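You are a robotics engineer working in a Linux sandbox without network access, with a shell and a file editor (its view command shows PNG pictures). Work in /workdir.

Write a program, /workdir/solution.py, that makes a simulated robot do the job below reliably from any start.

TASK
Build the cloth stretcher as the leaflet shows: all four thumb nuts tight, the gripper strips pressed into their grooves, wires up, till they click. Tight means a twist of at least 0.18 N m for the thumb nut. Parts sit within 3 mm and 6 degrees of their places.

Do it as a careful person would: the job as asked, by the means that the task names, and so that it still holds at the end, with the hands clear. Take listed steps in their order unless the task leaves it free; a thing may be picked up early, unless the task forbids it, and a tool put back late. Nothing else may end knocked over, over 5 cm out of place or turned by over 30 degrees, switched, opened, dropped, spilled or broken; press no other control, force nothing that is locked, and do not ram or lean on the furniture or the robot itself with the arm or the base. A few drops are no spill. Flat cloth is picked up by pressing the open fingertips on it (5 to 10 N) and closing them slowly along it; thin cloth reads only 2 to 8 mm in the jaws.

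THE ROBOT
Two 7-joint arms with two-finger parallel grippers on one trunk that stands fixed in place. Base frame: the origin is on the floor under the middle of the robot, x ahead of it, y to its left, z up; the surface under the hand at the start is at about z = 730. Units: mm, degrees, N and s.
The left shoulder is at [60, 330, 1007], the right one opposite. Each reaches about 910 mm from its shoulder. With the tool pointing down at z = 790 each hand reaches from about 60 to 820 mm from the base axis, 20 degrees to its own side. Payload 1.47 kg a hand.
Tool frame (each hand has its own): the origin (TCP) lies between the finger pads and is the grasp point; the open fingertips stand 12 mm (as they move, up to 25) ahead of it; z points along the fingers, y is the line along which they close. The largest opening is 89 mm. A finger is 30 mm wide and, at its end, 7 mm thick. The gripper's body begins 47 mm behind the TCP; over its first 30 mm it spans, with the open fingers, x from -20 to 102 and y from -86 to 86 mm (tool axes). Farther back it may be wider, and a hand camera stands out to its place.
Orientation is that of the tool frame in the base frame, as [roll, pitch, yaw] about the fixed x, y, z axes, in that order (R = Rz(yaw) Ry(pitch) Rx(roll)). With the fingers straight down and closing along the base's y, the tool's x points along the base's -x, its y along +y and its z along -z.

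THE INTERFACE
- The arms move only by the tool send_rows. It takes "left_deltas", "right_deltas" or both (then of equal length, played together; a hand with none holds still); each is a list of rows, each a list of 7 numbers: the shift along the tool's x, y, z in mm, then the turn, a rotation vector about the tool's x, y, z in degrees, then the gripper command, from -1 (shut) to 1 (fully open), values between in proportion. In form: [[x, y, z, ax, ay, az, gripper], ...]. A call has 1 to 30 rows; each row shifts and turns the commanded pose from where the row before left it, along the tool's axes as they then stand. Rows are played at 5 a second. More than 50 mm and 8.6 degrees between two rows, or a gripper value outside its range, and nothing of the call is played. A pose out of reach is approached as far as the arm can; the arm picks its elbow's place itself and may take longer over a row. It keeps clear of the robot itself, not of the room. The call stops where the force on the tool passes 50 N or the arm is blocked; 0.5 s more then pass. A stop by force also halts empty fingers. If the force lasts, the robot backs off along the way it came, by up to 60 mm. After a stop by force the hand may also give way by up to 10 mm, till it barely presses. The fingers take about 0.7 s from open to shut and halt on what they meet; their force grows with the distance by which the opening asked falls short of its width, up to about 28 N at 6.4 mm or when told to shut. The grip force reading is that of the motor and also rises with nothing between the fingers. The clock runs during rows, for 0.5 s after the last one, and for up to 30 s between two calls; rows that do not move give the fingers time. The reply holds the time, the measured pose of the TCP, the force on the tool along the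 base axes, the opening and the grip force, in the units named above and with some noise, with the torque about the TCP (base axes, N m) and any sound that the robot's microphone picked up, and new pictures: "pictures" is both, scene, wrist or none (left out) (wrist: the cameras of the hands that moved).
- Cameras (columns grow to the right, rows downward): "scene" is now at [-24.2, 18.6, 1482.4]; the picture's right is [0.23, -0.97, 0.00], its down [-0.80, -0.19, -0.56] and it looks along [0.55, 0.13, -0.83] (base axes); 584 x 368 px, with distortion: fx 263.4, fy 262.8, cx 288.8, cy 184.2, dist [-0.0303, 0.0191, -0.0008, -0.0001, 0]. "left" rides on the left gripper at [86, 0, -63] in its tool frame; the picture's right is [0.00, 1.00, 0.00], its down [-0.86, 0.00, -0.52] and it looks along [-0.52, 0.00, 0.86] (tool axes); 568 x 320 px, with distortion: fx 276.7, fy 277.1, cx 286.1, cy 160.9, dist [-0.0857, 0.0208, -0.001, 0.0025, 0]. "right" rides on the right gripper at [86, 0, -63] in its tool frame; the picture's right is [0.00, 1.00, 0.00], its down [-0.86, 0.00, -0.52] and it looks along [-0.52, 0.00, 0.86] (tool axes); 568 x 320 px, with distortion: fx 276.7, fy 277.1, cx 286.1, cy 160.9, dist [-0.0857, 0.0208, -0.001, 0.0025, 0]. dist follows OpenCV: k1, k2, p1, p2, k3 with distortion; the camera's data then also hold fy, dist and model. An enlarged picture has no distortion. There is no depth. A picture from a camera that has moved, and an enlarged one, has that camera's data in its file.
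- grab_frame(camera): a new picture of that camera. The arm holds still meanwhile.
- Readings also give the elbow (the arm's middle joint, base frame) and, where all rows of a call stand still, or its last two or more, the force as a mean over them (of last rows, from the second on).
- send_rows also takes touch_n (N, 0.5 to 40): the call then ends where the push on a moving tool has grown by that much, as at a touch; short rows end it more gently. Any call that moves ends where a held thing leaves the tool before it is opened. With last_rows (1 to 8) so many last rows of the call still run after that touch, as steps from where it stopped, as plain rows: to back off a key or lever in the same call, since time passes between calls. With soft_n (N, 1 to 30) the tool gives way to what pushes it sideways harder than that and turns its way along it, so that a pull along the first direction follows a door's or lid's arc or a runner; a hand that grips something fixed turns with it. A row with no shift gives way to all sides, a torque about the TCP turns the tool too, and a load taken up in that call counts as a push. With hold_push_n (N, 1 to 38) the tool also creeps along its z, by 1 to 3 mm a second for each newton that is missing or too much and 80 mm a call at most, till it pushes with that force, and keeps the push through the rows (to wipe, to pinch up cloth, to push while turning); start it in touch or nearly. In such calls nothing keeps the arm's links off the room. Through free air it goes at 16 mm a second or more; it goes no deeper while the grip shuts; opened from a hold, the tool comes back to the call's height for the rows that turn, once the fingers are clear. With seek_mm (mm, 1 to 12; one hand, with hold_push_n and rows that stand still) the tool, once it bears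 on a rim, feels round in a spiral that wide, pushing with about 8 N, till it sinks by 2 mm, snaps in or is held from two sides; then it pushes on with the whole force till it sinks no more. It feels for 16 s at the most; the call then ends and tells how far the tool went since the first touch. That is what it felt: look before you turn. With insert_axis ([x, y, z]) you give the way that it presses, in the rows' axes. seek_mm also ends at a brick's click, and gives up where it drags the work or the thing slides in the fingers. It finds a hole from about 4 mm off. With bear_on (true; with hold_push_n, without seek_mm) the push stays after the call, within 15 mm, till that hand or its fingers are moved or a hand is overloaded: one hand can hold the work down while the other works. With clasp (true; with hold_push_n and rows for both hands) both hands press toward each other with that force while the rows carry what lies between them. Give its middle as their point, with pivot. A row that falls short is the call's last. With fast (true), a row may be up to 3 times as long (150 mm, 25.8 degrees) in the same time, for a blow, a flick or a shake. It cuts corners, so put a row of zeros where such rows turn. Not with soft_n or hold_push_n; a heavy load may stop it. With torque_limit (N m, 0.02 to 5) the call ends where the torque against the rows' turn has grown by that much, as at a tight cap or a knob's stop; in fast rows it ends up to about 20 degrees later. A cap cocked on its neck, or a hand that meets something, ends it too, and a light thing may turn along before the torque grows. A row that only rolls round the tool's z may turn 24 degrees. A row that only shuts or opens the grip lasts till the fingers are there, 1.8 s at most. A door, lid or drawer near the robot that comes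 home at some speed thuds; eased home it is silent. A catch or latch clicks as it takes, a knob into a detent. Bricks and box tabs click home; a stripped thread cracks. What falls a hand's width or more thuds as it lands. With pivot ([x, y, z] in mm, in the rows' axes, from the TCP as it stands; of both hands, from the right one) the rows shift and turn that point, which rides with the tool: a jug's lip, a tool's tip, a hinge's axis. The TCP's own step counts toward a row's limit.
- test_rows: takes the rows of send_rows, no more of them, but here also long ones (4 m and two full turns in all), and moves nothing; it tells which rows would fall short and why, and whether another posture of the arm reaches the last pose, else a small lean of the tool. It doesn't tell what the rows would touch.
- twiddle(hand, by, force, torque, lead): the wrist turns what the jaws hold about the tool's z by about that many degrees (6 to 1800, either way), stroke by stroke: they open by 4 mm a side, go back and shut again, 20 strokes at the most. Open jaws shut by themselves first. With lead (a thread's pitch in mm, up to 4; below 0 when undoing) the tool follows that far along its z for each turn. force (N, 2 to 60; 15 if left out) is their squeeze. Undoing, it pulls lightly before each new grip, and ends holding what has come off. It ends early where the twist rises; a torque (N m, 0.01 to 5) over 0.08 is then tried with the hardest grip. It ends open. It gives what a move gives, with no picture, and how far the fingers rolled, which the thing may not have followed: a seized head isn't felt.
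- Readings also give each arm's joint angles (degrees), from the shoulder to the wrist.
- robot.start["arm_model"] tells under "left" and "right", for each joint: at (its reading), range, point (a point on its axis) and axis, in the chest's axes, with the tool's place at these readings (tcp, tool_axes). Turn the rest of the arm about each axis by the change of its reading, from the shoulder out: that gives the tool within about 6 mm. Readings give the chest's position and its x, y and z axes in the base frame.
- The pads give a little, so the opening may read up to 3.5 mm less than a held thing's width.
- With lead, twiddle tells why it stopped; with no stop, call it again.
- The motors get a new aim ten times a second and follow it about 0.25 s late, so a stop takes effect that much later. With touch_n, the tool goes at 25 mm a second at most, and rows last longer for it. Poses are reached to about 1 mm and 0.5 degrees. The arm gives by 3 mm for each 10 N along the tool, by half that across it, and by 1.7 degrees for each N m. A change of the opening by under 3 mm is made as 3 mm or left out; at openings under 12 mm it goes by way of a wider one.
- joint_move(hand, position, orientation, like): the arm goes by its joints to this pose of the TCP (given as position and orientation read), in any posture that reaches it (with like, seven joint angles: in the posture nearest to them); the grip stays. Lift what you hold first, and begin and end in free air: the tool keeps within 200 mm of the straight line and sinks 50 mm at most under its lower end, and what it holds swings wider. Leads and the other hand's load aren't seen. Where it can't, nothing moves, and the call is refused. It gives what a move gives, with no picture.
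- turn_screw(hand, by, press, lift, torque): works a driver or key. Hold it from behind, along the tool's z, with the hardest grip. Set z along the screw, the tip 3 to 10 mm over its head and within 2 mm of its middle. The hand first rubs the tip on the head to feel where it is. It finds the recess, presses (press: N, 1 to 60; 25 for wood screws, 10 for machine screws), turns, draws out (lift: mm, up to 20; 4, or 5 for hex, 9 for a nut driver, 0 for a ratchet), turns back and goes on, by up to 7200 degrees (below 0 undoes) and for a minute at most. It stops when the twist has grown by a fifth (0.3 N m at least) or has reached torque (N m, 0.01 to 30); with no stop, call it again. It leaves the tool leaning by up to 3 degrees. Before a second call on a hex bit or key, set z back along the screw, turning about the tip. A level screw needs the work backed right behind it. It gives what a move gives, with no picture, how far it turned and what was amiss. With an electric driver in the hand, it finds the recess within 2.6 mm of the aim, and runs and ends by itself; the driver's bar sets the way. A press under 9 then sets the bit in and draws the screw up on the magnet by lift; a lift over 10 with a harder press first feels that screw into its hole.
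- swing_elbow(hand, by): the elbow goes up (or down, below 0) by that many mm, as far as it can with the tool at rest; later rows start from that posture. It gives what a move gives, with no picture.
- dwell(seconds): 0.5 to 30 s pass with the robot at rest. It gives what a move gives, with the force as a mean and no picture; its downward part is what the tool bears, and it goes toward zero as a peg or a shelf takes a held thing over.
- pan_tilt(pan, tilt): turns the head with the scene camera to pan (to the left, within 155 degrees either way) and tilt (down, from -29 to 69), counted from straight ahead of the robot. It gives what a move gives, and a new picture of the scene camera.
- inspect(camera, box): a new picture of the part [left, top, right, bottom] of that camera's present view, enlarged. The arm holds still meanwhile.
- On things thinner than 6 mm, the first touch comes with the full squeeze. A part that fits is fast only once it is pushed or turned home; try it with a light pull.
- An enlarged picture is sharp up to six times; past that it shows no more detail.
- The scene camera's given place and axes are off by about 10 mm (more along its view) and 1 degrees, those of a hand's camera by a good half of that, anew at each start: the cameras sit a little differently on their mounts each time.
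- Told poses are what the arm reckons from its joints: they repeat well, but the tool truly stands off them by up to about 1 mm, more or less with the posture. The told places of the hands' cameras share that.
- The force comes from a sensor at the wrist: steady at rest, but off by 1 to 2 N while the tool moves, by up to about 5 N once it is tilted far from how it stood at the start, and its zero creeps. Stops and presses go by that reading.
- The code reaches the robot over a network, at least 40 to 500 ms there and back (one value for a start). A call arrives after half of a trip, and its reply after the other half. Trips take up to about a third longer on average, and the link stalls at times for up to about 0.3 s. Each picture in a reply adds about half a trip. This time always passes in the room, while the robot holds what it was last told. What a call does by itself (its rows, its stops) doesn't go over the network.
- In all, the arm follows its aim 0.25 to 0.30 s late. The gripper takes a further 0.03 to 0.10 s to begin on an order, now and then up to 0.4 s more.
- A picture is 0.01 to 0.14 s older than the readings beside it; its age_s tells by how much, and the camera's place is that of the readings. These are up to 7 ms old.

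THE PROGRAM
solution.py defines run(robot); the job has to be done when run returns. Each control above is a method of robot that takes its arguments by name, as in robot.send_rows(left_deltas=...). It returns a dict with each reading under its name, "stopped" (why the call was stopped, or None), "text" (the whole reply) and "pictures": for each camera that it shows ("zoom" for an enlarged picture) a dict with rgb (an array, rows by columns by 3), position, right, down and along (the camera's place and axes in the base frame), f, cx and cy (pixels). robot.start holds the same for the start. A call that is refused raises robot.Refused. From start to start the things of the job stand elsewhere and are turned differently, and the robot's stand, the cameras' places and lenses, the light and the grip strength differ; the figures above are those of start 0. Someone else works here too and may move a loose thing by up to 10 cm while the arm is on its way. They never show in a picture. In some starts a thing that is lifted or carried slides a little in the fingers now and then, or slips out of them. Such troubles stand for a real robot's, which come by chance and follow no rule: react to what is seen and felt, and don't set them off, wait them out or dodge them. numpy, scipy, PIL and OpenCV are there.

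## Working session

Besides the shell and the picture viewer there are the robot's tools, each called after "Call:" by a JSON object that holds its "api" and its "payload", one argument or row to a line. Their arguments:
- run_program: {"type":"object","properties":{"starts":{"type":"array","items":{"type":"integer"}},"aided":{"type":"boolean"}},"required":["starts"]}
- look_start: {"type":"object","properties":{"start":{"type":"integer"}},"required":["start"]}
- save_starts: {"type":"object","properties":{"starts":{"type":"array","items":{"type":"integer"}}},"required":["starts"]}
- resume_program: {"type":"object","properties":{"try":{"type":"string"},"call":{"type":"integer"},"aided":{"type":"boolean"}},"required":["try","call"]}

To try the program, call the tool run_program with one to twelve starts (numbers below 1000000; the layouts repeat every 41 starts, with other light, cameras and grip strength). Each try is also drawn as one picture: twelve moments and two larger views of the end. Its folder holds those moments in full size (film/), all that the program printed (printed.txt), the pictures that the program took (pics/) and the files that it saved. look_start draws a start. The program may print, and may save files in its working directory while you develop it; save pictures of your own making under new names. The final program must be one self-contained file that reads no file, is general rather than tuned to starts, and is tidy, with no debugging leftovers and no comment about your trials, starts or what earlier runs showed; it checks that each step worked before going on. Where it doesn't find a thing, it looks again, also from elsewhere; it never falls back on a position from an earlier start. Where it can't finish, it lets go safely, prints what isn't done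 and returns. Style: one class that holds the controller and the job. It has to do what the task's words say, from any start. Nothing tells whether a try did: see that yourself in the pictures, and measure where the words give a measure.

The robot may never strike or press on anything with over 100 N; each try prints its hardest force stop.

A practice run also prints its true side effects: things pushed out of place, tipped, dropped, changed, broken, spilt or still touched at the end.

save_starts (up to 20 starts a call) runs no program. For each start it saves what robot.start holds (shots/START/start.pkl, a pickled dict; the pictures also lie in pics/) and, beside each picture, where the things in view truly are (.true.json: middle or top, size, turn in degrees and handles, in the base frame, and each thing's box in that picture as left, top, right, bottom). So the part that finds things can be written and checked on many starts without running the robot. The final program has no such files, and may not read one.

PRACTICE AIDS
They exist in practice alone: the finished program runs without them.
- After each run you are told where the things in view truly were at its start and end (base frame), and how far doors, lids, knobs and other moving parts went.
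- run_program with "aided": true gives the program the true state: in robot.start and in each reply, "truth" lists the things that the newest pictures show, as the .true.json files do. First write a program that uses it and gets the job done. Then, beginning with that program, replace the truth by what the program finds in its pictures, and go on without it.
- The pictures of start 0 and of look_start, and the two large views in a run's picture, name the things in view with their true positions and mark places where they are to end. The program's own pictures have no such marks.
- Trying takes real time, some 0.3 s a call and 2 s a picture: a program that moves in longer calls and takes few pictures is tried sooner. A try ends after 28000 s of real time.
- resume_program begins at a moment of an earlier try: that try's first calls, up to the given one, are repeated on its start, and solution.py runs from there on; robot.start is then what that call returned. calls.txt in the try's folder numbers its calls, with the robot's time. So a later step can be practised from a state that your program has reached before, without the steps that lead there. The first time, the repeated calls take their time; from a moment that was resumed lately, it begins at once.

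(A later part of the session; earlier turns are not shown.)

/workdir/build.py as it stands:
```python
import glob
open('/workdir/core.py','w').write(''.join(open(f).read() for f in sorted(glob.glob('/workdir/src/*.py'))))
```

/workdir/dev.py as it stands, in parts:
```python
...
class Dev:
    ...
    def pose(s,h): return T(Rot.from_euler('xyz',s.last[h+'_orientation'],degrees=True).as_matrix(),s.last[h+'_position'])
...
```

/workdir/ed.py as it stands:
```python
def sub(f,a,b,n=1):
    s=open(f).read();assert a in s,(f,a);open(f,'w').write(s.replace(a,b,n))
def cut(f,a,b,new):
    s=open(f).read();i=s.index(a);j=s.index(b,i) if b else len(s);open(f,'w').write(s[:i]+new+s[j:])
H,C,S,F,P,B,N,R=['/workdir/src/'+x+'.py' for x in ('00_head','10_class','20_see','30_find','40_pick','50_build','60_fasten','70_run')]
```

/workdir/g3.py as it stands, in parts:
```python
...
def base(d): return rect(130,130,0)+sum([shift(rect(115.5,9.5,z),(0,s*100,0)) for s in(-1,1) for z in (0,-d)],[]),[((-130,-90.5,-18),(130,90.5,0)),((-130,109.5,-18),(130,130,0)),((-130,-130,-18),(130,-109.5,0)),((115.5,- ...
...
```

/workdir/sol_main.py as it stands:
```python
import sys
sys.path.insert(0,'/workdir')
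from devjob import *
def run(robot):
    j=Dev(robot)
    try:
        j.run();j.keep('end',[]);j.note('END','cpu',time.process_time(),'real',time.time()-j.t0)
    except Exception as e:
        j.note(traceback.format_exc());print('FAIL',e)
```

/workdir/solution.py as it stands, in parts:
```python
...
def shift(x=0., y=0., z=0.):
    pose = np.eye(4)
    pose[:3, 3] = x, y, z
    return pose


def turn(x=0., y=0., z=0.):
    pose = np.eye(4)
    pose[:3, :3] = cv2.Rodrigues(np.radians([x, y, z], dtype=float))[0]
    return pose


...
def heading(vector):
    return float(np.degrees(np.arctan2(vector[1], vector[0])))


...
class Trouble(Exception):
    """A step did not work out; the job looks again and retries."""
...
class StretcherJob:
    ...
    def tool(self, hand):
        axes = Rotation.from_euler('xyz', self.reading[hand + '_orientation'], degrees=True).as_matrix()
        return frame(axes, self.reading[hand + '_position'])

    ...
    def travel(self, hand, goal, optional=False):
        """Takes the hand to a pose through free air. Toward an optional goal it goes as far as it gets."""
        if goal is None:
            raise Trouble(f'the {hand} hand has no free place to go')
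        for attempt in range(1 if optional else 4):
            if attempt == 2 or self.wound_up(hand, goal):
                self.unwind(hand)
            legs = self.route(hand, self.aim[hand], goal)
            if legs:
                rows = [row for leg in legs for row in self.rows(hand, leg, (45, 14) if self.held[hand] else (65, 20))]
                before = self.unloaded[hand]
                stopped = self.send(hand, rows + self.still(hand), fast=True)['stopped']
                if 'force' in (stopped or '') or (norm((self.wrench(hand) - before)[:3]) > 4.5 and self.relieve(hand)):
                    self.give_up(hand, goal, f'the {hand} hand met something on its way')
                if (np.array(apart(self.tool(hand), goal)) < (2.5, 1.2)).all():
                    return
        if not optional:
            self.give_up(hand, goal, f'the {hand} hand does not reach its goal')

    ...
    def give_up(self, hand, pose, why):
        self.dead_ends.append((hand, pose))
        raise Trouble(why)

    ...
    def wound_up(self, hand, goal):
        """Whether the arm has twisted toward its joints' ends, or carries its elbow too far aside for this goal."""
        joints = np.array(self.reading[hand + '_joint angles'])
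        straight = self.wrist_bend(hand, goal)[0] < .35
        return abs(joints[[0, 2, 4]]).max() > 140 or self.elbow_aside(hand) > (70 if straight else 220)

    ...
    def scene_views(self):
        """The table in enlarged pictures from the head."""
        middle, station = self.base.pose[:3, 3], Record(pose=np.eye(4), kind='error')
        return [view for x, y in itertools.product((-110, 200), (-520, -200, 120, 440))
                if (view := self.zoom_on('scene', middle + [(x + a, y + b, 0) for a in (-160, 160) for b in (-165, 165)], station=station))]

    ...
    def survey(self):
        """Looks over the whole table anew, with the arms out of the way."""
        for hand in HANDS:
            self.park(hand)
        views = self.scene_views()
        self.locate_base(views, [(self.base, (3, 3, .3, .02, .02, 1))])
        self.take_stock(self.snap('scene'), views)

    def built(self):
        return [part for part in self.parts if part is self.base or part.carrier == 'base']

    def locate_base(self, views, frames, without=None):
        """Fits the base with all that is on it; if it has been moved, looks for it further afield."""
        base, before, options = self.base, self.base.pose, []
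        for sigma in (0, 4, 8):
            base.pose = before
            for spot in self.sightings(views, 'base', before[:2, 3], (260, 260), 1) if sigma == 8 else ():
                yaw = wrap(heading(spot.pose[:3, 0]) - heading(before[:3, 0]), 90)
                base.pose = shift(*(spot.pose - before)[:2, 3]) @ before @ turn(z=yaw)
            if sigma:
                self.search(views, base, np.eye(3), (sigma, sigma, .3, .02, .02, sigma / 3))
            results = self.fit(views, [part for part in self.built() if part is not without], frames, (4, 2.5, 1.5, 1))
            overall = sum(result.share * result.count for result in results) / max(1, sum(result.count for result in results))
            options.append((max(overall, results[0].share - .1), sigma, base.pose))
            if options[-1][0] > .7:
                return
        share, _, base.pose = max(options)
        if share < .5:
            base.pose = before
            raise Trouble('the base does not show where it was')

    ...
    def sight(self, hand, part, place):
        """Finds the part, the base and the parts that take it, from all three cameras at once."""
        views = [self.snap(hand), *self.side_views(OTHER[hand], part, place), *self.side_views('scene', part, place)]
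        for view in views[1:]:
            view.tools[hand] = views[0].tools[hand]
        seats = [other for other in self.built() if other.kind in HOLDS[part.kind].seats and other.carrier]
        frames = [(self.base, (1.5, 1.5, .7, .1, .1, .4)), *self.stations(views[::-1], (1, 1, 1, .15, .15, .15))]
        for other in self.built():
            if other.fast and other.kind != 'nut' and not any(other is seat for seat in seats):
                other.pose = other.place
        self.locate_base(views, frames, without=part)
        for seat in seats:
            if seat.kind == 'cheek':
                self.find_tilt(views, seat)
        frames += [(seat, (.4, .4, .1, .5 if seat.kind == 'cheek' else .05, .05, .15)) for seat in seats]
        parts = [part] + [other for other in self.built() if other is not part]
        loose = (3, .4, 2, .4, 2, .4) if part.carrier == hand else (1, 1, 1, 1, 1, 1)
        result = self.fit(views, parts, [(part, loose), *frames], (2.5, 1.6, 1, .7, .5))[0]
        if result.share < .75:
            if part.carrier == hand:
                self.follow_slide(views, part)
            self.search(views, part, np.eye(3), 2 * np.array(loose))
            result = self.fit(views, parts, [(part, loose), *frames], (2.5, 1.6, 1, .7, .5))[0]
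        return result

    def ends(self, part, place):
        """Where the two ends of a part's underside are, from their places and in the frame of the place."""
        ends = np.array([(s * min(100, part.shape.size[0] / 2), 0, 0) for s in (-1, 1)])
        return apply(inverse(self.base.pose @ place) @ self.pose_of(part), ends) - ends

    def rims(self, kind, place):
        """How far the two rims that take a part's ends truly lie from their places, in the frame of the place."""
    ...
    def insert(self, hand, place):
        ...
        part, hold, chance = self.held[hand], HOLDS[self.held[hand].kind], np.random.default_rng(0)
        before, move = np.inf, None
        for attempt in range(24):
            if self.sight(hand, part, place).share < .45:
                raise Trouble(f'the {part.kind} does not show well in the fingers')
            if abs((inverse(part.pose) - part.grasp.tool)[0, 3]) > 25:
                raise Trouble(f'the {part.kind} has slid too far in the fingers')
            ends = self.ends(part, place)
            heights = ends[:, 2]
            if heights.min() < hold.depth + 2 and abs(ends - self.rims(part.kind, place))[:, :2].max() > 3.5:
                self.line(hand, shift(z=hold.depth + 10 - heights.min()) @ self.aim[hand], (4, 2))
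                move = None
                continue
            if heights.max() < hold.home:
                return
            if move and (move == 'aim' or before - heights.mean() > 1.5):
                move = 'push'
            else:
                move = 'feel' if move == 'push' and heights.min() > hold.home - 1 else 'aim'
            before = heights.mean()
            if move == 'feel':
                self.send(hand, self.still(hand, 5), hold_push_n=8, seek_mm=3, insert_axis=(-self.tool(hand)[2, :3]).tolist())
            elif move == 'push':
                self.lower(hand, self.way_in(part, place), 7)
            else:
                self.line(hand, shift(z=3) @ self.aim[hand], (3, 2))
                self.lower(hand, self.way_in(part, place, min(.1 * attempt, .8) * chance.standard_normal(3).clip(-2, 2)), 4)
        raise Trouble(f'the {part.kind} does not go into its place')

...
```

```bash
cd /workdir; cat > e35.py <<'E'
from ed import *
sub(C,"if attempt == 2 or self.wound_up(hand, goal):","if attempt == 2 or (not attempt and self.wound_up(hand, goal)):")
sub(F,'''        views = self.scene_views()
        self.locate_base(views, [(self.base, (3, 3, .3, .02, .02, 1))])
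''','''        views = self.scene_views()
        self.base.pose = shift(*self.base.pose[:2, 3], self.table + 8) @ turn(z=heading(self.base.pose[:3, 0]))
        self.settle()
        self.locate_base(views, [(self.base, (3, 3, .3, .02, .02, 1))])
''')
sub(F,'''    def locate_base(self, views, frames, without=None):''','''    def settle(self, but=()):
        """Takes the finished bars to lie right in their places, whatever small offsets earlier views have given them."""
        for part in self.built():
            if part.fast and part.kind != 'nut' and not any(part is other for other in but):
                part.pose = part.place

    def locate_base(self, views, frames, without=None):''')
sub(B,'''        for other in self.built():
            if other.fast and other.kind != 'nut' and not any(other is seat for seat in seats):
                other.pose = other.place
''','''        self.settle(but=seats)
''')
sub(B,'''            heights = ends[:, 2]
            if heights.min() < hold.depth + 2 and abs(ends - self.rims(part.kind, place))[:, :2].max() > 3.5:
''','''            heights, astray = ends[:, 2], abs(ends - self.rims(part.kind, place))[:, :2].max()
            threaded = part.kind == 'nut' and move == 'feel' and before - heights.mean() > 4
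            if heights.min() < hold.depth + 2 and astray > (7 if threaded else 3.5):
''')
sub(B,'''        raise Trouble(f'the {part.kind} does not go into its place')''','''        self.give_up(hand, self.tool(hand), f'the {part.kind} does not go into its place')''')
E
python e35.py && python build.py && cp sol_main.py solution.py; grep -n "survey()" src/*.py
```

```text
src/70_run.py:50:                    self.survey()
```

Call:
{"api": "run_program", "payload": {
  "starts": [77,75,79,72,74,78,308,309,310,311,312,313]
}}

```text
start 77: the program ran to its end; ended at 1494 s after 726 calls; force stops 0; side effects: none; picture: runs/051_start77/film.png
truly, at the start (base frame, mm): side cheek middle [602.0, -88.0, 788.0], turned 0.0 degrees; side cheek middle [602.0, -142.0, 788.0], turned 0.0 degrees; brace middle [808.0, 444.0, 752.0], turned 75.0 degrees; cross rail middle [722.0, 418.0, 747.0], turned -90.0 degrees; cross rail middle [647.0, 418.0, 747.0], turned -90.0 degrees; side rail middle [572.0, 418.0, 747.0], turned -90.0 degrees; side rail middle [456.0, 507.0, 747.0], turned 101.0 degrees; thumb nut middle [704.0, -395.0, 737.0], turned -33.0 degrees; thumb nut middle [539.0, -417.0, 737.0], turned 142.0 degrees; thumb nut middle [420.0, -287.0, 741.0], turned 149.0 degrees; thumb nut middle [478.0, -338.0, 745.0], turned -176.0 degrees; gripper strip middle [690.0, -198.0, 746.0], turned 0.0 degrees; gripper strip middle [690.0, -248.0, 746.0], turned 0.0 degrees; gripper strip middle [514.0, -198.0, 746.0], turned 0.0 degrees; gripper strip middle [514.0, -248.0, 746.0], turned 0.0 degrees; stretcher base middle [612.0, 90.0, 747.0], turned -90.0 degrees
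truly, at the end (base frame, mm): side cheek middle [585.0, 174.0, 796.0], turned 0.0 degrees; side cheek middle [585.0, -25.0, 796.0], turned 0.0 degrees; brace middle [585.0, 75.0, 775.0], turned 90.0 degrees; cross rail middle [686.0, 74.0, 825.0], turned 90.0 degrees; cross rail middle [485.0, 75.0, 825.0], turned -90.0 degrees; side rail middle [586.0, 175.0, 825.0], turned 180.0 degrees; side rail middle [586.0, -26.0, 825.0], turned 0.0 degrees; thumb nut middle [685.0, -26.0, 841.0], turned -107.0 degrees; thumb nut middle [485.0, -25.0, 841.0], turned 166.0 degrees; thumb nut middle [685.0, 174.0, 841.0], turned 121.0 degrees; thumb nut middle [485.0, 175.0, 841.0], turned -108.0 degrees; gripper strip middle [586.0, 175.0, 837.0], turned 0.0 degrees; gripper strip middle [686.0, 74.0, 837.0], turned 90.0 degrees; gripper strip middle [586.0, -26.0, 837.0], turned 0.0 degrees; gripper strip middle [485.0, 75.0, 837.0], turned 90.0 degrees
The stretcher is built.

start 75: the program ran to its end; ended at 2013 s after 878 calls; force stops 0; side effects: none; picture: runs/051_start75/film.png
truly, at the start (base frame, mm): side cheek middle [652.0, -38.0, 788.0], turned 0.0 degrees; side cheek middle [652.0, -92.0, 788.0], turned 0.0 degrees; brace middle [652.0, 311.0, 756.0], turned 0.0 degrees; cross rail middle [853.0, 480.0, 745.0], turned -127.0 degrees; cross rail middle [697.0, 468.0, 747.0], turned -90.0 degrees; side rail middle [622.0, 468.0, 747.0], turned -90.0 degrees; side rail middle [529.0, 485.0, 747.0], turned -100.0 degrees; thumb nut middle [512.0, -260.0, 745.0], turned -12.0 degrees; thumb nut middle [718.0, -370.0, 737.0], turned -6.0 degrees; thumb nut middle [546.0, -367.0, 737.0], turned -69.0 degrees; thumb nut middle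 [887.0, -138.0, 737.0], turned -163.0 degrees; gripper strip middle [740.0, -148.0, 746.0], turned 0.0 degrees; gripper strip middle [740.0, -198.0, 746.0], turned 0.0 degrees; gripper strip middle [564.0, -148.0, 746.0], turned 0.0 degrees; gripper strip middle [579.0, -214.0, 746.0], turned 5.0 degrees; stretcher base middle [662.0, 140.0, 747.0], turned -90.0 degrees
truly, at the end (base frame, mm): side cheek middle [662.0, 242.0, 796.0], turned -1.0 degrees; side cheek middle [658.0, 43.0, 796.0], turned -1.0 degrees; brace middle [660.0, 142.0, 775.0], turned 89.0 degrees; cross rail middle [760.0, 141.0, 825.0], turned -91.0 degrees; cross rail middle [560.0, 144.0, 825.0], turned -91.0 degrees; side rail middle [658.0, 43.0, 825.0], turned 179.0 degrees; side rail middle [662.0, 242.0, 825.0], turned 179.0 degrees; thumb nut middle [558.0, 44.0, 841.0], turned -54.0 degrees; thumb nut middle [758.0, 41.0, 841.0], turned -100.0 degrees; thumb nut middle [562.0, 244.0, 841.0], turned -72.0 degrees; thumb nut middle [762.0, 241.0, 841.0], turned -7.0 degrees; gripper strip middle [662.0, 242.0, 837.0], turned 179.0 degrees; gripper strip middle [760.0, 141.0, 837.0], turned -91.0 degrees; gripper strip middle [560.0, 144.0, 837.0], turned 89.0 degrees; gripper strip middle [658.0, 43.0, 837.0], turned -1.0 degrees
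Trying again: the strip slipped out of the fingers.
Trying again: the strip slipped out of the fingers.
The stretcher is built.

start 79: the program ran to its end; ended at 2045 s after 876 calls; force stops 0; side effects: none; picture: runs/051_start79/film.png
truly, at the start (base frame, mm): side cheek middle [502.0, -38.0, 788.0], turned 0.0 degrees; side cheek middle [502.0, -92.0, 788.0], turned 0.0 degrees; brace middle [502.0, 311.0, 756.0], turned 0.0 degrees; cross rail middle [689.0, 494.0, 746.0], turned 44.0 degrees; cross rail middle [556.0, 457.0, 747.0], turned 88.0 degrees; side rail middle [472.0, 468.0, 747.0], turned -90.0 degrees; side rail middle [397.0, 468.0, 747.0], turned -90.0 degrees; thumb nut middle [655.0, -43.0, 745.0], turned -101.0 degrees; thumb nut middle [616.0, -387.0, 737.0], turned -179.0 degrees; thumb nut middle [441.0, -361.0, 737.0], turned -10.0 degrees; thumb nut middle [317.0, -289.0, 741.0], turned 76.0 degrees; gripper strip middle [590.0, -148.0, 746.0], turned 0.0 degrees; gripper strip middle [590.0, -198.0, 746.0], turned 0.0 degrees; gripper strip middle [388.0, -181.0, 746.0], turned -34.0 degrees; gripper strip middle [490.0, -307.0, 746.0], turned 173.0 degrees; stretcher base middle [512.0, 140.0, 747.0], turned -90.0 degrees
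truly, at the end (base frame, mm): side cheek middle [512.0, 240.0, 796.0], turned 1.0 degrees; side cheek middle [514.0, 40.0, 796.0], turned 0.0 degrees; brace middle [513.0, 140.0, 775.0], turned -90.0 degrees; cross rail middle [413.0, 139.0, 825.0], turned -90.0 degrees; cross rail middle [613.0, 141.0, 825.0], turned 91.0 degrees; side rail middle [514.0, 39.0, 825.0], turned 0.0 degrees; side rail middle [512.0, 240.0, 825.0], turned -179.0 degrees; thumb nut middle [614.0, 40.0, 841.0], turned -35.0 degrees; thumb nut middle [612.0, 240.0, 841.0], turned 132.0 degrees; thumb nut middle [414.0, 39.0, 841.0], turned 6.0 degrees; thumb nut middle [412.0, 239.0, 841.0], turned 87.0 degrees; gripper strip middle [514.0, 39.0, 837.0], turned 0.0 degrees; gripper strip middle [413.0, 139.0, 837.0], turned 90.0 degrees; gripper strip middle [613.0, 141.0, 837.0], turned -89.0 degrees; gripper strip middle [512.0, 240.0, 837.0], turned 1.0 degrees; yellow t-shirt middle [515.0, -710.0, 732.0], its own corners (two of the hem, then the upper outer ends) [[333.0, -845.0, 732.0], [333.0, -576.0, 735.0], [603.0, -501.0, 733.0], [603.0, -919.0, 733.0]], the middle of its top edge [676.0, -710.0, 732.0], 100% lying open
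Trying again: the nut is no longer where it was.
Trying again: the nut slipped out of the fingers.
Trying again: the nut slipped out of the fingers.
The stretcher is built.

start 72: the program ran to its end; ended at 1690 s after 757 calls; force stops 0; side effects: none; picture: runs/051_start72/film.png
truly, at the start (base frame, mm): side cheek middle [602.0, -188.0, 788.0], turned 0.0 degrees; side cheek middle [602.0, -242.0, 788.0], turned 0.0 degrees; brace middle [602.0, 161.0, 756.0], turned 0.0 degrees; cross rail middle [741.0, 344.0, 747.0], turned -112.0 degrees; cross rail middle [647.0, 318.0, 747.0], turned -90.0 degrees; side rail middle [572.0, 318.0, 747.0], turned -90.0 degrees; side rail middle [421.0, 151.0, 745.0], turned -87.0 degrees; thumb nut middle [676.0, -437.0, 745.0], turned 51.0 degrees; thumb nut middle [805.0, -366.0, 737.0], turned -170.0 degrees; thumb nut middle [647.0, -519.0, 737.0], turned 46.0 degrees; thumb nut middle [522.0, -523.0, 737.0], turned -176.0 degrees; gripper strip middle [690.0, -298.0, 746.0], turned 0.0 degrees; gripper strip middle [690.0, -348.0, 746.0], turned 0.0 degrees; gripper strip middle [514.0, -298.0, 746.0], turned 0.0 degrees; gripper strip middle [504.0, -362.0, 746.0], turned -149.0 degrees; stretcher base middle [612.0, -10.0, 747.0], turned -90.0 degrees
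truly, at the end (base frame, mm): side cheek middle [613.0, -110.0, 796.0], turned 0.0 degrees; side cheek middle [612.0, 90.0, 796.0], turned 0.0 degrees; brace middle [613.0, -10.0, 775.0], turned -89.0 degrees; cross rail middle [712.0, -9.0, 825.0], turned 91.0 degrees; cross rail middle [512.0, -10.0, 825.0], turned 90.0 degrees; side rail middle [611.0, 90.0, 825.0], turned -180.0 degrees; side rail middle [614.0, -110.0, 825.0], turned -180.0 degrees; thumb nut middle [512.0, 90.0, 841.0], turned 55.0 degrees; thumb nut middle [712.0, 91.0, 841.0], turned 34.0 degrees; thumb nut middle [713.0, -109.0, 841.0], turned 20.0 degrees; thumb nut middle [513.0, -110.0, 841.0], turned -73.0 degrees; gripper strip middle [611.0, 90.0, 837.0], turned 0.0 degrees; gripper strip middle [712.0, -9.0, 837.0], turned 91.0 degrees; gripper strip middle [614.0, -110.0, 837.0], turned 0.0 degrees; gripper strip middle [512.0, -10.0, 837.0], turned -90.0 degrees
Trying again: the brace slipped out of the fingers.
The stretcher is built.

start 74: the program ran to its end; ended at 1715 s after 835 calls; force stops 0; side effects: none; picture: runs/051_start74/film.png
truly, at the start (base frame, mm): side cheek middle [602.0, -138.0, 788.0], turned 0.0 degrees; side cheek middle [602.0, -192.0, 788.0], turned 0.0 degrees; brace middle [602.0, 211.0, 756.0], turned 0.0 degrees; cross rail middle [722.0, 368.0, 747.0], turned -90.0 degrees; cross rail middle [647.0, 368.0, 747.0], turned -90.0 degrees; side rail middle [572.0, 368.0, 747.0], turned -90.0 degrees; side rail middle [477.0, 405.0, 747.0], turned 90.0 degrees; thumb nut middle [531.0, -370.0, 745.0], turned -33.0 degrees; thumb nut middle [429.0, -433.0, 737.0], turned 121.0 degrees; thumb nut middle [449.0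, -254.0, 745.0], turned 97.0 degrees; thumb nut middle [837.0, -229.0, 737.0], turned 125.0 degrees; gripper strip middle [690.0, -248.0, 746.0], turned 0.0 degrees; gripper strip middle [690.0, -298.0, 746.0], turned 0.0 degrees; gripper strip middle [520.0, -313.0, 746.0], turned 171.0 degrees; gripper strip middle [567.0, -427.0, 738.0], turned -177.0 degrees; stretcher base middle [612.0, 40.0, 747.0], turned -90.0 degrees
truly, at the end (base frame, mm): side cheek middle [598.0, -64.0, 796.0], turned -1.0 degrees; side cheek middle [600.0, 136.0, 796.0], turned -1.0 degrees; brace middle [599.0, 36.0, 775.0], turned -90.0 degrees; cross rail middle [700.0, 35.0, 825.0], turned -90.0 degrees; cross rail middle [499.0, 37.0, 825.0], turned -90.0 degrees; side rail middle [599.0, -64.0, 825.0], turned 180.0 degrees; side rail middle [600.0, 136.0, 825.0], turned 0.0 degrees; thumb nut middle [498.0, -63.0, 841.0], turned -68.0 degrees; thumb nut middle [698.0, -65.0, 841.0], turned -136.0 degrees; thumb nut middle [500.0, 137.0, 841.0], turned -4.0 degrees; thumb nut middle [700.0, 135.0, 841.0], turned -123.0 degrees; gripper strip middle [599.0, -64.0, 837.0], turned 0.0 degrees; gripper strip middle [600.0, 136.0, 837.0], turned 0.0 degrees; gripper strip middle [499.0, 37.0, 837.0], turned -90.0 degrees; gripper strip middle [700.0, 35.0, 837.0], turned 90.0 degrees
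Trying again: the fingers met something beside the cross rail.
Trying again: the fingers did not close well on the cross rail.
Trying again: the fingers did not close well on the cross rail.
The stretcher is built.

start 78: the program ran to its end; ended at 1936 s after 750 calls; force stops 0; side effects: none; picture: runs/051_start78/film.png
truly, at the start (base frame, mm): side cheek middle [502.0, -188.0, 788.0], turned 0.0 degrees; side cheek middle [502.0, -242.0, 788.0], turned 0.0 degrees; brace middle [350.0, 244.0, 756.0], turned 87.0 degrees; cross rail middle [686.0, 357.0, 746.0], turned 142.0 degrees; cross rail middle [547.0, 318.0, 747.0], turned -90.0 degrees; side rail middle [472.0, 318.0, 747.0], turned -90.0 degrees; side rail middle [397.0, 318.0, 747.0], turned -90.0 degrees; thumb nut middle [408.0, -540.0, 737.0], turned -33.0 degrees; thumb nut middle [646.0, -414.0, 745.0], turned 170.0 degrees; thumb nut middle [643.0, -229.0, 745.0], turned 90.0 degrees; thumb nut middle [449.0, -490.0, 737.0], turned -176.0 degrees; gripper strip middle [590.0, -298.0, 746.0], turned 0.0 degrees; gripper strip middle [590.0, -348.0, 746.0], turned 0.0 degrees; gripper strip middle [328.0, -241.0, 746.0], turned 102.0 degrees; gripper strip middle [414.0, -348.0, 746.0], turned 0.0 degrees; stretcher base middle [512.0, -10.0, 747.0], turned -90.0 degrees
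truly, at the end (base frame, mm): side cheek middle [515.0, 84.0, 796.0], turned -1.0 degrees; side cheek middle [512.0, -115.0, 796.0], turned -1.0 degrees; brace middle [513.0, -16.0, 775.0], turned -91.0 degrees; cross rail middle [413.0, -14.0, 825.0], turned 89.0 degrees; cross rail middle [613.0, -16.0, 825.0], turned 89.0 degrees; side rail middle [512.0, -115.0, 825.0], turned 180.0 degrees; side rail middle [514.0, 85.0, 825.0], turned 179.0 degrees; thumb nut middle [615.0, 83.0, 841.0], turned 70.0 degrees; thumb nut middle [412.0, -114.0, 841.0], turned 134.0 degrees; thumb nut middle [612.0, -117.0, 841.0], turned 8.0 degrees; thumb nut middle [415.0, 86.0, 841.0], turned -87.0 degrees; gripper strip middle [613.0, -16.0, 837.0], turned 89.0 degrees; gripper strip middle [514.0, 85.0, 837.0], turned -1.0 degrees; gripper strip middle [512.0, -115.0, 837.0], turned 180.0 degrees; gripper strip middle [413.0, -14.0, 837.0], turned 89.0 degrees
Trying again: the fingers met something beside the side rail.
The stretcher is built.

start 308: the program ran to its end; ended at 2389 s after 1110 calls; force stops 0; side effects: none; picture: runs/051_start308/film.png
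truly, at the start (base frame, mm): side cheek middle [552.0, -138.0, 788.0], turned 0.0 degrees; side cheek middle [552.0, -192.0, 788.0], turned 0.0 degrees; brace middle [505.0, 209.0, 756.0], turned -177.0 degrees; cross rail middle [752.0, 363.0, 746.0], turned 4.0 degrees; cross rail middle [597.0, 368.0, 747.0], turned -90.0 degrees; side rail middle [479.0, 421.0, 747.0], turned 80.0 degrees; side rail middle [374.0, 428.0, 746.0], turned 93.0 degrees; thumb nut middle [858.0, -247.0, 737.0], turned 51.0 degrees; thumb nut middle [367.0, -152.0, 741.0], turned 66.0 degrees; thumb nut middle [666.0, -371.0, 745.0], turned 156.0 degrees; thumb nut middle [687.0, -451.0, 737.0], turned -66.0 degrees; gripper strip middle [640.0, -248.0, 746.0], turned 0.0 degrees; gripper strip middle [640.0, -298.0, 746.0], turned 0.0 degrees; gripper strip middle [446.0, -398.0, 746.0], turned -82.0 degrees; gripper strip middle [456.0, -301.0, 746.0], turned 0.0 degrees; stretcher base middle [562.0, 40.0, 747.0], turned -90.0 degrees
truly, at the end (base frame, mm): side cheek middle [567.0, -61.0, 796.0], turned 2.0 degrees; side cheek middle [559.0, 138.0, 796.0], turned 2.0 degrees; brace middle [564.0, 38.0, 775.0], turned 92.0 degrees; cross rail middle [663.0, 42.0, 825.0], turned -87.0 degrees; cross rail middle [463.0, 35.0, 825.0], turned 92.0 degrees; side rail middle [559.0, 138.0, 825.0], turned 2.0 degrees; side rail middle [567.0, -61.0, 825.0], turned -178.0 degrees; thumb nut middle [468.0, -65.0, 841.0], turned 130.0 degrees; thumb nut middle [659.0, 142.0, 841.0], turned -51.0 degrees; thumb nut middle [460.0, 134.0, 841.0], turned -174.0 degrees; thumb nut middle [667.0, -58.0, 841.0], turned -11.0 degrees; gripper strip middle [463.0, 35.0, 837.0], turned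 92.0 degrees; gripper strip middle [559.0, 138.0, 837.0], turned 2.0 degrees; gripper strip middle [663.0, 42.0, 837.0], turned 93.0 degrees; gripper strip middle [567.0, -61.0, 837.0], turned 2.0 degrees
Trying again: the nut is no longer where it was.
Trying again: no nut lies where one was seen.
The stretcher is built.

start 309: the program ran to its end; ended at 1557 s after 735 calls; force stops 0; side effects: none; picture: runs/051_start309/film.png
truly, at the start (base frame, mm): side cheek middle [502.0, -138.0, 788.0], turned 0.0 degrees; side cheek middle [502.0, -192.0, 788.0], turned 0.0 degrees; brace middle [502.0, 211.0, 756.0], turned 0.0 degrees; cross rail middle [699.0, 373.0, 745.0], turned 133.0 degrees; cross rail middle [547.0, 368.0, 747.0], turned -90.0 degrees; side rail middle [472.0, 368.0, 747.0], turned -90.0 degrees; side rail middle [360.0, 446.0, 747.0], turned 76.0 degrees; thumb nut middle [330.0, -349.0, 745.0], turned -49.0 degrees; thumb nut middle [624.0, -387.0, 745.0], turned 116.0 degrees; thumb nut middle [514.0, -471.0, 737.0], turned 169.0 degrees; thumb nut middle [718.0, -445.0, 737.0], turned -20.0 degrees; gripper strip middle [590.0, -248.0, 746.0], turned 0.0 degrees; gripper strip middle [590.0, -298.0, 746.0], turned 0.0 degrees; gripper strip middle [397.0, -280.0, 746.0], turned 23.0 degrees; gripper strip middle [800.0, -277.0, 738.0], turned 145.0 degrees; stretcher base middle [512.0, 40.0, 747.0], turned -90.0 degrees
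truly, at the end (base frame, mm): side cheek middle [512.0, 139.0, 796.0], turned 0.0 degrees; side cheek middle [514.0, -61.0, 796.0], turned 0.0 degrees; brace middle [513.0, 39.0, 775.0], turned -89.0 degrees; cross rail middle [413.0, 38.0, 825.0], turned 91.0 degrees; cross rail middle [613.0, 40.0, 825.0], turned 91.0 degrees; side rail middle [514.0, -61.0, 825.0], turned -179.0 degrees; side rail middle [512.0, 139.0, 825.0], turned 1.0 degrees; thumb nut middle [614.0, -60.0, 841.0], turned 57.0 degrees; thumb nut middle [414.0, -61.0, 841.0], turned 148.0 degrees; thumb nut middle [412.0, 139.0, 841.0], turned -66.0 degrees; thumb nut middle [612.0, 140.0, 841.0], turned -49.0 degrees; gripper strip middle [512.0, 139.0, 837.0], turned 1.0 degrees; gripper strip middle [514.0, -61.0, 837.0], turned 0.0 degrees; gripper strip middle [413.0, 38.0, 837.0], turned 91.0 degrees; gripper strip middle [613.0, 40.0, 837.0], turned -89.0 degrees; yellow t-shirt middle [515.0, -810.0, 732.0], its own corners (two of the hem, then the upper outer ends) [[333.0, -945.0, 732.0], [333.0, -676.0, 735.0], [603.0, -601.0, 733.0], [603.0, -1019.0, 733.0]], the middle of its top edge [676.0, -810.0, 732.0], 100% lying open
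Trying again: the fingers met something beside the strip.
The stretcher is built.

start 310: the program ran to its end; ended at 1671 s after 782 calls; force stops 0; side effects: none; picture: runs/051_start310/film.png
truly, at the start (base frame, mm): side cheek middle [502.0, -88.0, 788.0], turned 0.0 degrees; side cheek middle [502.0, -142.0, 788.0], turned 0.0 degrees; brace middle [502.0, 261.0, 756.0], turned 0.0 degrees; cross rail middle [662.0, 444.0, 747.0], turned -75.0 degrees; cross rail middle [547.0, 418.0, 747.0], turned -90.0 degrees; side rail middle [472.0, 418.0, 747.0], turned -90.0 degrees; side rail middle [397.0, 418.0, 747.0], turned -90.0 degrees; thumb nut middle [661.0, -329.0, 745.0], turned -46.0 degrees; thumb nut middle [400.0, -358.0, 745.0], turned -175.0 degrees; thumb nut middle [608.0, -301.0, 745.0], turned -75.0 degrees; thumb nut middle [795.0, -264.0, 737.0], turned -173.0 degrees; gripper strip middle [590.0, -198.0, 746.0], turned 0.0 degrees; gripper strip middle [590.0, -248.0, 746.0], turned 0.0 degrees; gripper strip middle [421.0, -221.0, 746.0], turned 29.0 degrees; gripper strip middle [343.0, -351.0, 746.0], turned 88.0 degrees; stretcher base middle [512.0, 90.0, 747.0], turned -90.0 degrees
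truly, at the end (base frame, mm): side cheek middle [511.0, 186.0, 796.0], turned 0.0 degrees; side cheek middle [512.0, -13.0, 796.0], turned 0.0 degrees; brace middle [511.0, 86.0, 775.0], turned -90.0 degrees; cross rail middle [411.0, 86.0, 825.0], turned 90.0 degrees; cross rail middle [612.0, 86.0, 825.0], turned 90.0 degrees; side rail middle [511.0, 186.0, 825.0], turned -180.0 degrees; side rail middle [512.0, -14.0, 825.0], turned -180.0 degrees; thumb nut middle [411.0, 186.0, 841.0], turned 65.0 degrees; thumb nut middle [612.0, -13.0, 841.0], turned 173.0 degrees; thumb nut middle [412.0, -14.0, 841.0], turned 2.0 degrees; thumb nut middle [611.0, 187.0, 841.0], turned -16.0 degrees; gripper strip middle [411.0, 86.0, 837.0], turned 90.0 degrees; gripper strip middle [512.0, -14.0, 837.0], turned 0.0 degrees; gripper strip middle [511.0, 186.0, 837.0], turned 0.0 degrees; gripper strip middle [612.0, 86.0, 837.0], turned 90.0 degrees; yellow t-shirt middle [515.0, -760.0, 732.0], its own corners (two of the hem, then the upper outer ends) [[333.0, -895.0, 732.0], [333.0, -626.0, 735.0], [603.0, -551.0, 733.0], [603.0, -969.0, 733.0]], the middle of its top edge [676.0, -760.0, 732.0], 100% lying open
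Trying again: the nut does not sit in its place.
Trying again: the nut sticks in its place.
The stretcher is built.

start 311: the program ran to its end; ended at 2894 s after 1268 calls; force stops 0; side effects: none; picture: runs/051_start311/film.png
truly, at the start (base frame, mm): side cheek middle [502.0, -88.0, 788.0], turned 0.0 degrees; side cheek middle [502.0, -142.0, 788.0], turned 0.0 degrees; brace middle [502.0, 261.0, 756.0], turned 0.0 degrees; cross rail middle [705.0, 446.0, 745.0], turned -56.0 degrees; cross rail middle [547.0, 418.0, 747.0], turned -90.0 degrees; side rail middle [472.0, 418.0, 747.0], turned -90.0 degrees; side rail middle [397.0, 418.0, 747.0], turned -90.0 degrees; thumb nut middle [354.0, -75.0, 745.0], turned 31.0 degrees; thumb nut middle [647.0, -153.0, 745.0], turned -75.0 degrees; thumb nut middle [457.0, -438.0, 737.0], turned 78.0 degrees; thumb nut middle [658.0, -76.0, 745.0], turned -4.0 degrees; gripper strip middle [590.0, -198.0, 746.0], turned 0.0 degrees; gripper strip middle [590.0, -248.0, 746.0], turned 0.0 degrees; gripper strip middle [526.0, -335.0, 746.0], turned -63.0 degrees; gripper strip middle [309.0, -295.0, 738.0], turned 92.0 degrees; stretcher base middle [512.0, 90.0, 747.0], turned -90.0 degrees
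truly, at the end (base frame, mm): side cheek middle [515.0, 188.0, 796.0], turned -1.0 degrees; side cheek middle [510.0, -12.0, 796.0], turned -1.0 degrees; brace middle [513.0, 88.0, 775.0], turned -91.0 degrees; cross rail middle [413.0, 91.0, 825.0], turned -91.0 degrees; cross rail middle [613.0, 86.0, 825.0], turned -91.0 degrees; side rail middle [510.0, -12.0, 825.0], turned 179.0 degrees; side rail middle [515.0, 189.0, 825.0], turned 179.0 degrees; thumb nut middle [415.0, 190.0, 841.0], turned -30.0 degrees; thumb nut middle [615.0, 186.0, 841.0], turned 9.0 degrees; thumb nut middle [610.0, -14.0, 841.0], turned 35.0 degrees; thumb nut middle [410.0, -9.0, 841.0], turned -62.0 degrees; gripper strip middle [510.0, -12.0, 837.0], turned -1.0 degrees; gripper strip middle [413.0, 91.0, 837.0], turned 89.0 degrees; gripper strip middle [515.0, 189.0, 837.0], turned -1.0 degrees; gripper strip middle [613.0, 86.0, 837.0], turned -91.0 degrees; yellow t-shirt middle [515.0, -760.0, 732.0], its own corners (two of the hem, then the upper outer ends) [[333.0, -895.0, 732.0], [333.0, -626.0, 735.0], [603.0, -551.0, 733.0], [603.0, -969.0, 733.0]], the middle of its top edge [676.0, -760.0, 732.0], 100% lying open
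Trying again: the cross rail is no longer where it was.
Trying again: the nut slipped out of the fingers.
Trying again: the left hand does not reach its goal.
Trying again: the left hand does not reach its goal.
Trying again: no loose nut is in sight.
Trying again: the strip slipped out of the fingers.
The stretcher is built.

start 312: the program ran to its end; ended at 1934 s after 863 calls; force stops 0; side effects: none; picture: runs/051_start312/film.png
truly, at the start (base frame, mm): side cheek middle [552.0, -138.0, 788.0], turned 0.0 degrees; side cheek middle [552.0, -192.0, 788.0], turned 0.0 degrees; brace middle [552.0, 211.0, 756.0], turned 0.0 degrees; cross rail middle [695.0, 442.0, 747.0], turned 102.0 degrees; cross rail middle [597.0, 368.0, 747.0], turned -90.0 degrees; side rail middle [522.0, 368.0, 747.0], turned -90.0 degrees; side rail middle [393.0, 442.0, 747.0], turned -90.0 degrees; thumb nut middle [367.0, -204.0, 739.0], turned -147.0 degrees; thumb nut middle [796.0, -219.0, 737.0], turned 144.0 degrees; thumb nut middle [609.0, -382.0, 745.0], turned -66.0 degrees; thumb nut middle [492.0, -333.0, 745.0], turned 9.0 degrees; gripper strip middle [640.0, -248.0, 746.0], turned 0.0 degrees; gripper strip middle [640.0, -298.0, 746.0], turned 0.0 degrees; gripper strip middle [485.0, -453.0, 743.0], turned -60.0 degrees; gripper strip middle [391.0, -323.0, 746.0], turned -91.0 degrees; stretcher base middle [562.0, 40.0, 747.0], turned -90.0 degrees
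truly, at the end (base frame, mm): side cheek middle [555.0, -68.0, 796.0], turned -3.0 degrees; side cheek middle [565.0, 131.0, 796.0], turned -3.0 degrees; brace middle [560.0, 31.0, 775.0], turned -93.0 degrees; cross rail middle [660.0, 26.0, 825.0], turned 87.0 degrees; cross rail middle [460.0, 36.0, 825.0], turned 87.0 degrees; side rail middle [565.0, 131.0, 825.0], turned -3.0 degrees; side rail middle [555.0, -69.0, 825.0], turned 177.0 degrees; thumb nut middle [455.0, -63.0, 841.0], turned -105.0 degrees; thumb nut middle [665.0, 126.0, 841.0], turned -139.0 degrees; thumb nut middle [655.0, -74.0, 841.0], turned -52.0 degrees; thumb nut middle [465.0, 136.0, 841.0], turned 44.0 degrees; gripper strip middle [460.0, 36.0, 837.0], turned 87.0 degrees; gripper strip middle [660.0, 26.0, 837.0], turned 87.0 degrees; gripper strip middle [565.0, 131.0, 837.0], turned -3.0 degrees; gripper strip middle [555.0, -69.0, 837.0], turned 177.0 degrees
Trying again: the strip slipped out of the fingers.
The stretcher is built.

start 313: the program ran to its end; ended at 1738 s after 762 calls; force stops 0; side effects: none; picture: runs/051_start313/film.png
truly, at the start (base frame, mm): side cheek middle [552.0, 12.0, 788.0], turned 0.0 degrees; side cheek middle [552.0, -42.0, 788.0], turned 0.0 degrees; brace middle [552.0, 361.0, 756.0], turned 0.0 degrees; cross rail middle [672.0, 518.0, 747.0], turned -90.0 degrees; cross rail middle [597.0, 518.0, 747.0], turned -90.0 degrees; side rail middle [522.0, 518.0, 747.0], turned -90.0 degrees; side rail middle [433.0, 573.0, 747.0], turned -100.0 degrees; thumb nut middle [422.0, -259.0, 745.0], turned -132.0 degrees; thumb nut middle [526.0, -312.0, 737.0], turned 149.0 degrees; thumb nut middle [447.0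, -84.0, 745.0], turned -95.0 degrees; thumb nut middle [495.0, -200.0, 745.0], turned 162.0 degrees; gripper strip middle [640.0, -98.0, 746.0], turned 0.0 degrees; gripper strip middle [656.0, -160.0, 746.0], turned -4.0 degrees; gripper strip middle [380.0, 86.0, 746.0], turned 86.0 degrees; gripper strip middle [844.0, -162.0, 738.0], turned -75.0 degrees; stretcher base middle [562.0, 190.0, 747.0], turned -90.0 degrees
truly, at the end (base frame, mm): side cheek middle [564.0, 290.0, 796.0], turned 0.0 degrees; side cheek middle [563.0, 90.0, 796.0], turned 0.0 degrees; brace middle [564.0, 190.0, 775.0], turned 90.0 degrees; cross rail middle [463.0, 190.0, 825.0], turned -90.0 degrees; cross rail middle [664.0, 190.0, 825.0], turned -90.0 degrees; side rail middle [564.0, 290.0, 825.0], turned 180.0 degrees; side rail middle [564.0, 90.0, 825.0], turned -180.0 degrees; thumb nut middle [464.0, 290.0, 841.0], turned -130.0 degrees; thumb nut middle [663.0, 90.0, 841.0], turned -32.0 degrees; thumb nut middle [664.0, 289.0, 841.0], turned 23.0 degrees; thumb nut middle [463.0, 90.0, 841.0], turned -162.0 degrees; gripper strip middle [463.0, 190.0, 837.0], turned 90.0 degrees; gripper strip middle [664.0, 190.0, 837.0], turned -90.0 degrees; gripper strip middle [564.0, 90.0, 837.0], turned 0.0 degrees; gripper strip middle [564.0, 290.0, 837.0], turned -180.0 degrees; yellow t-shirt middle [565.0, -660.0, 732.0], its own corners (two of the hem, then the upper outer ends) [[383.0, -795.0, 732.0], [383.0, -526.0, 735.0], [653.0, -451.0, 733.0], [653.0, -869.0, 733.0]], the middle of its top edge [726.0, -660.0, 732.0], 100% lying open
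Trying again: the strip slipped out of the fingers.
The stretcher is built.
```

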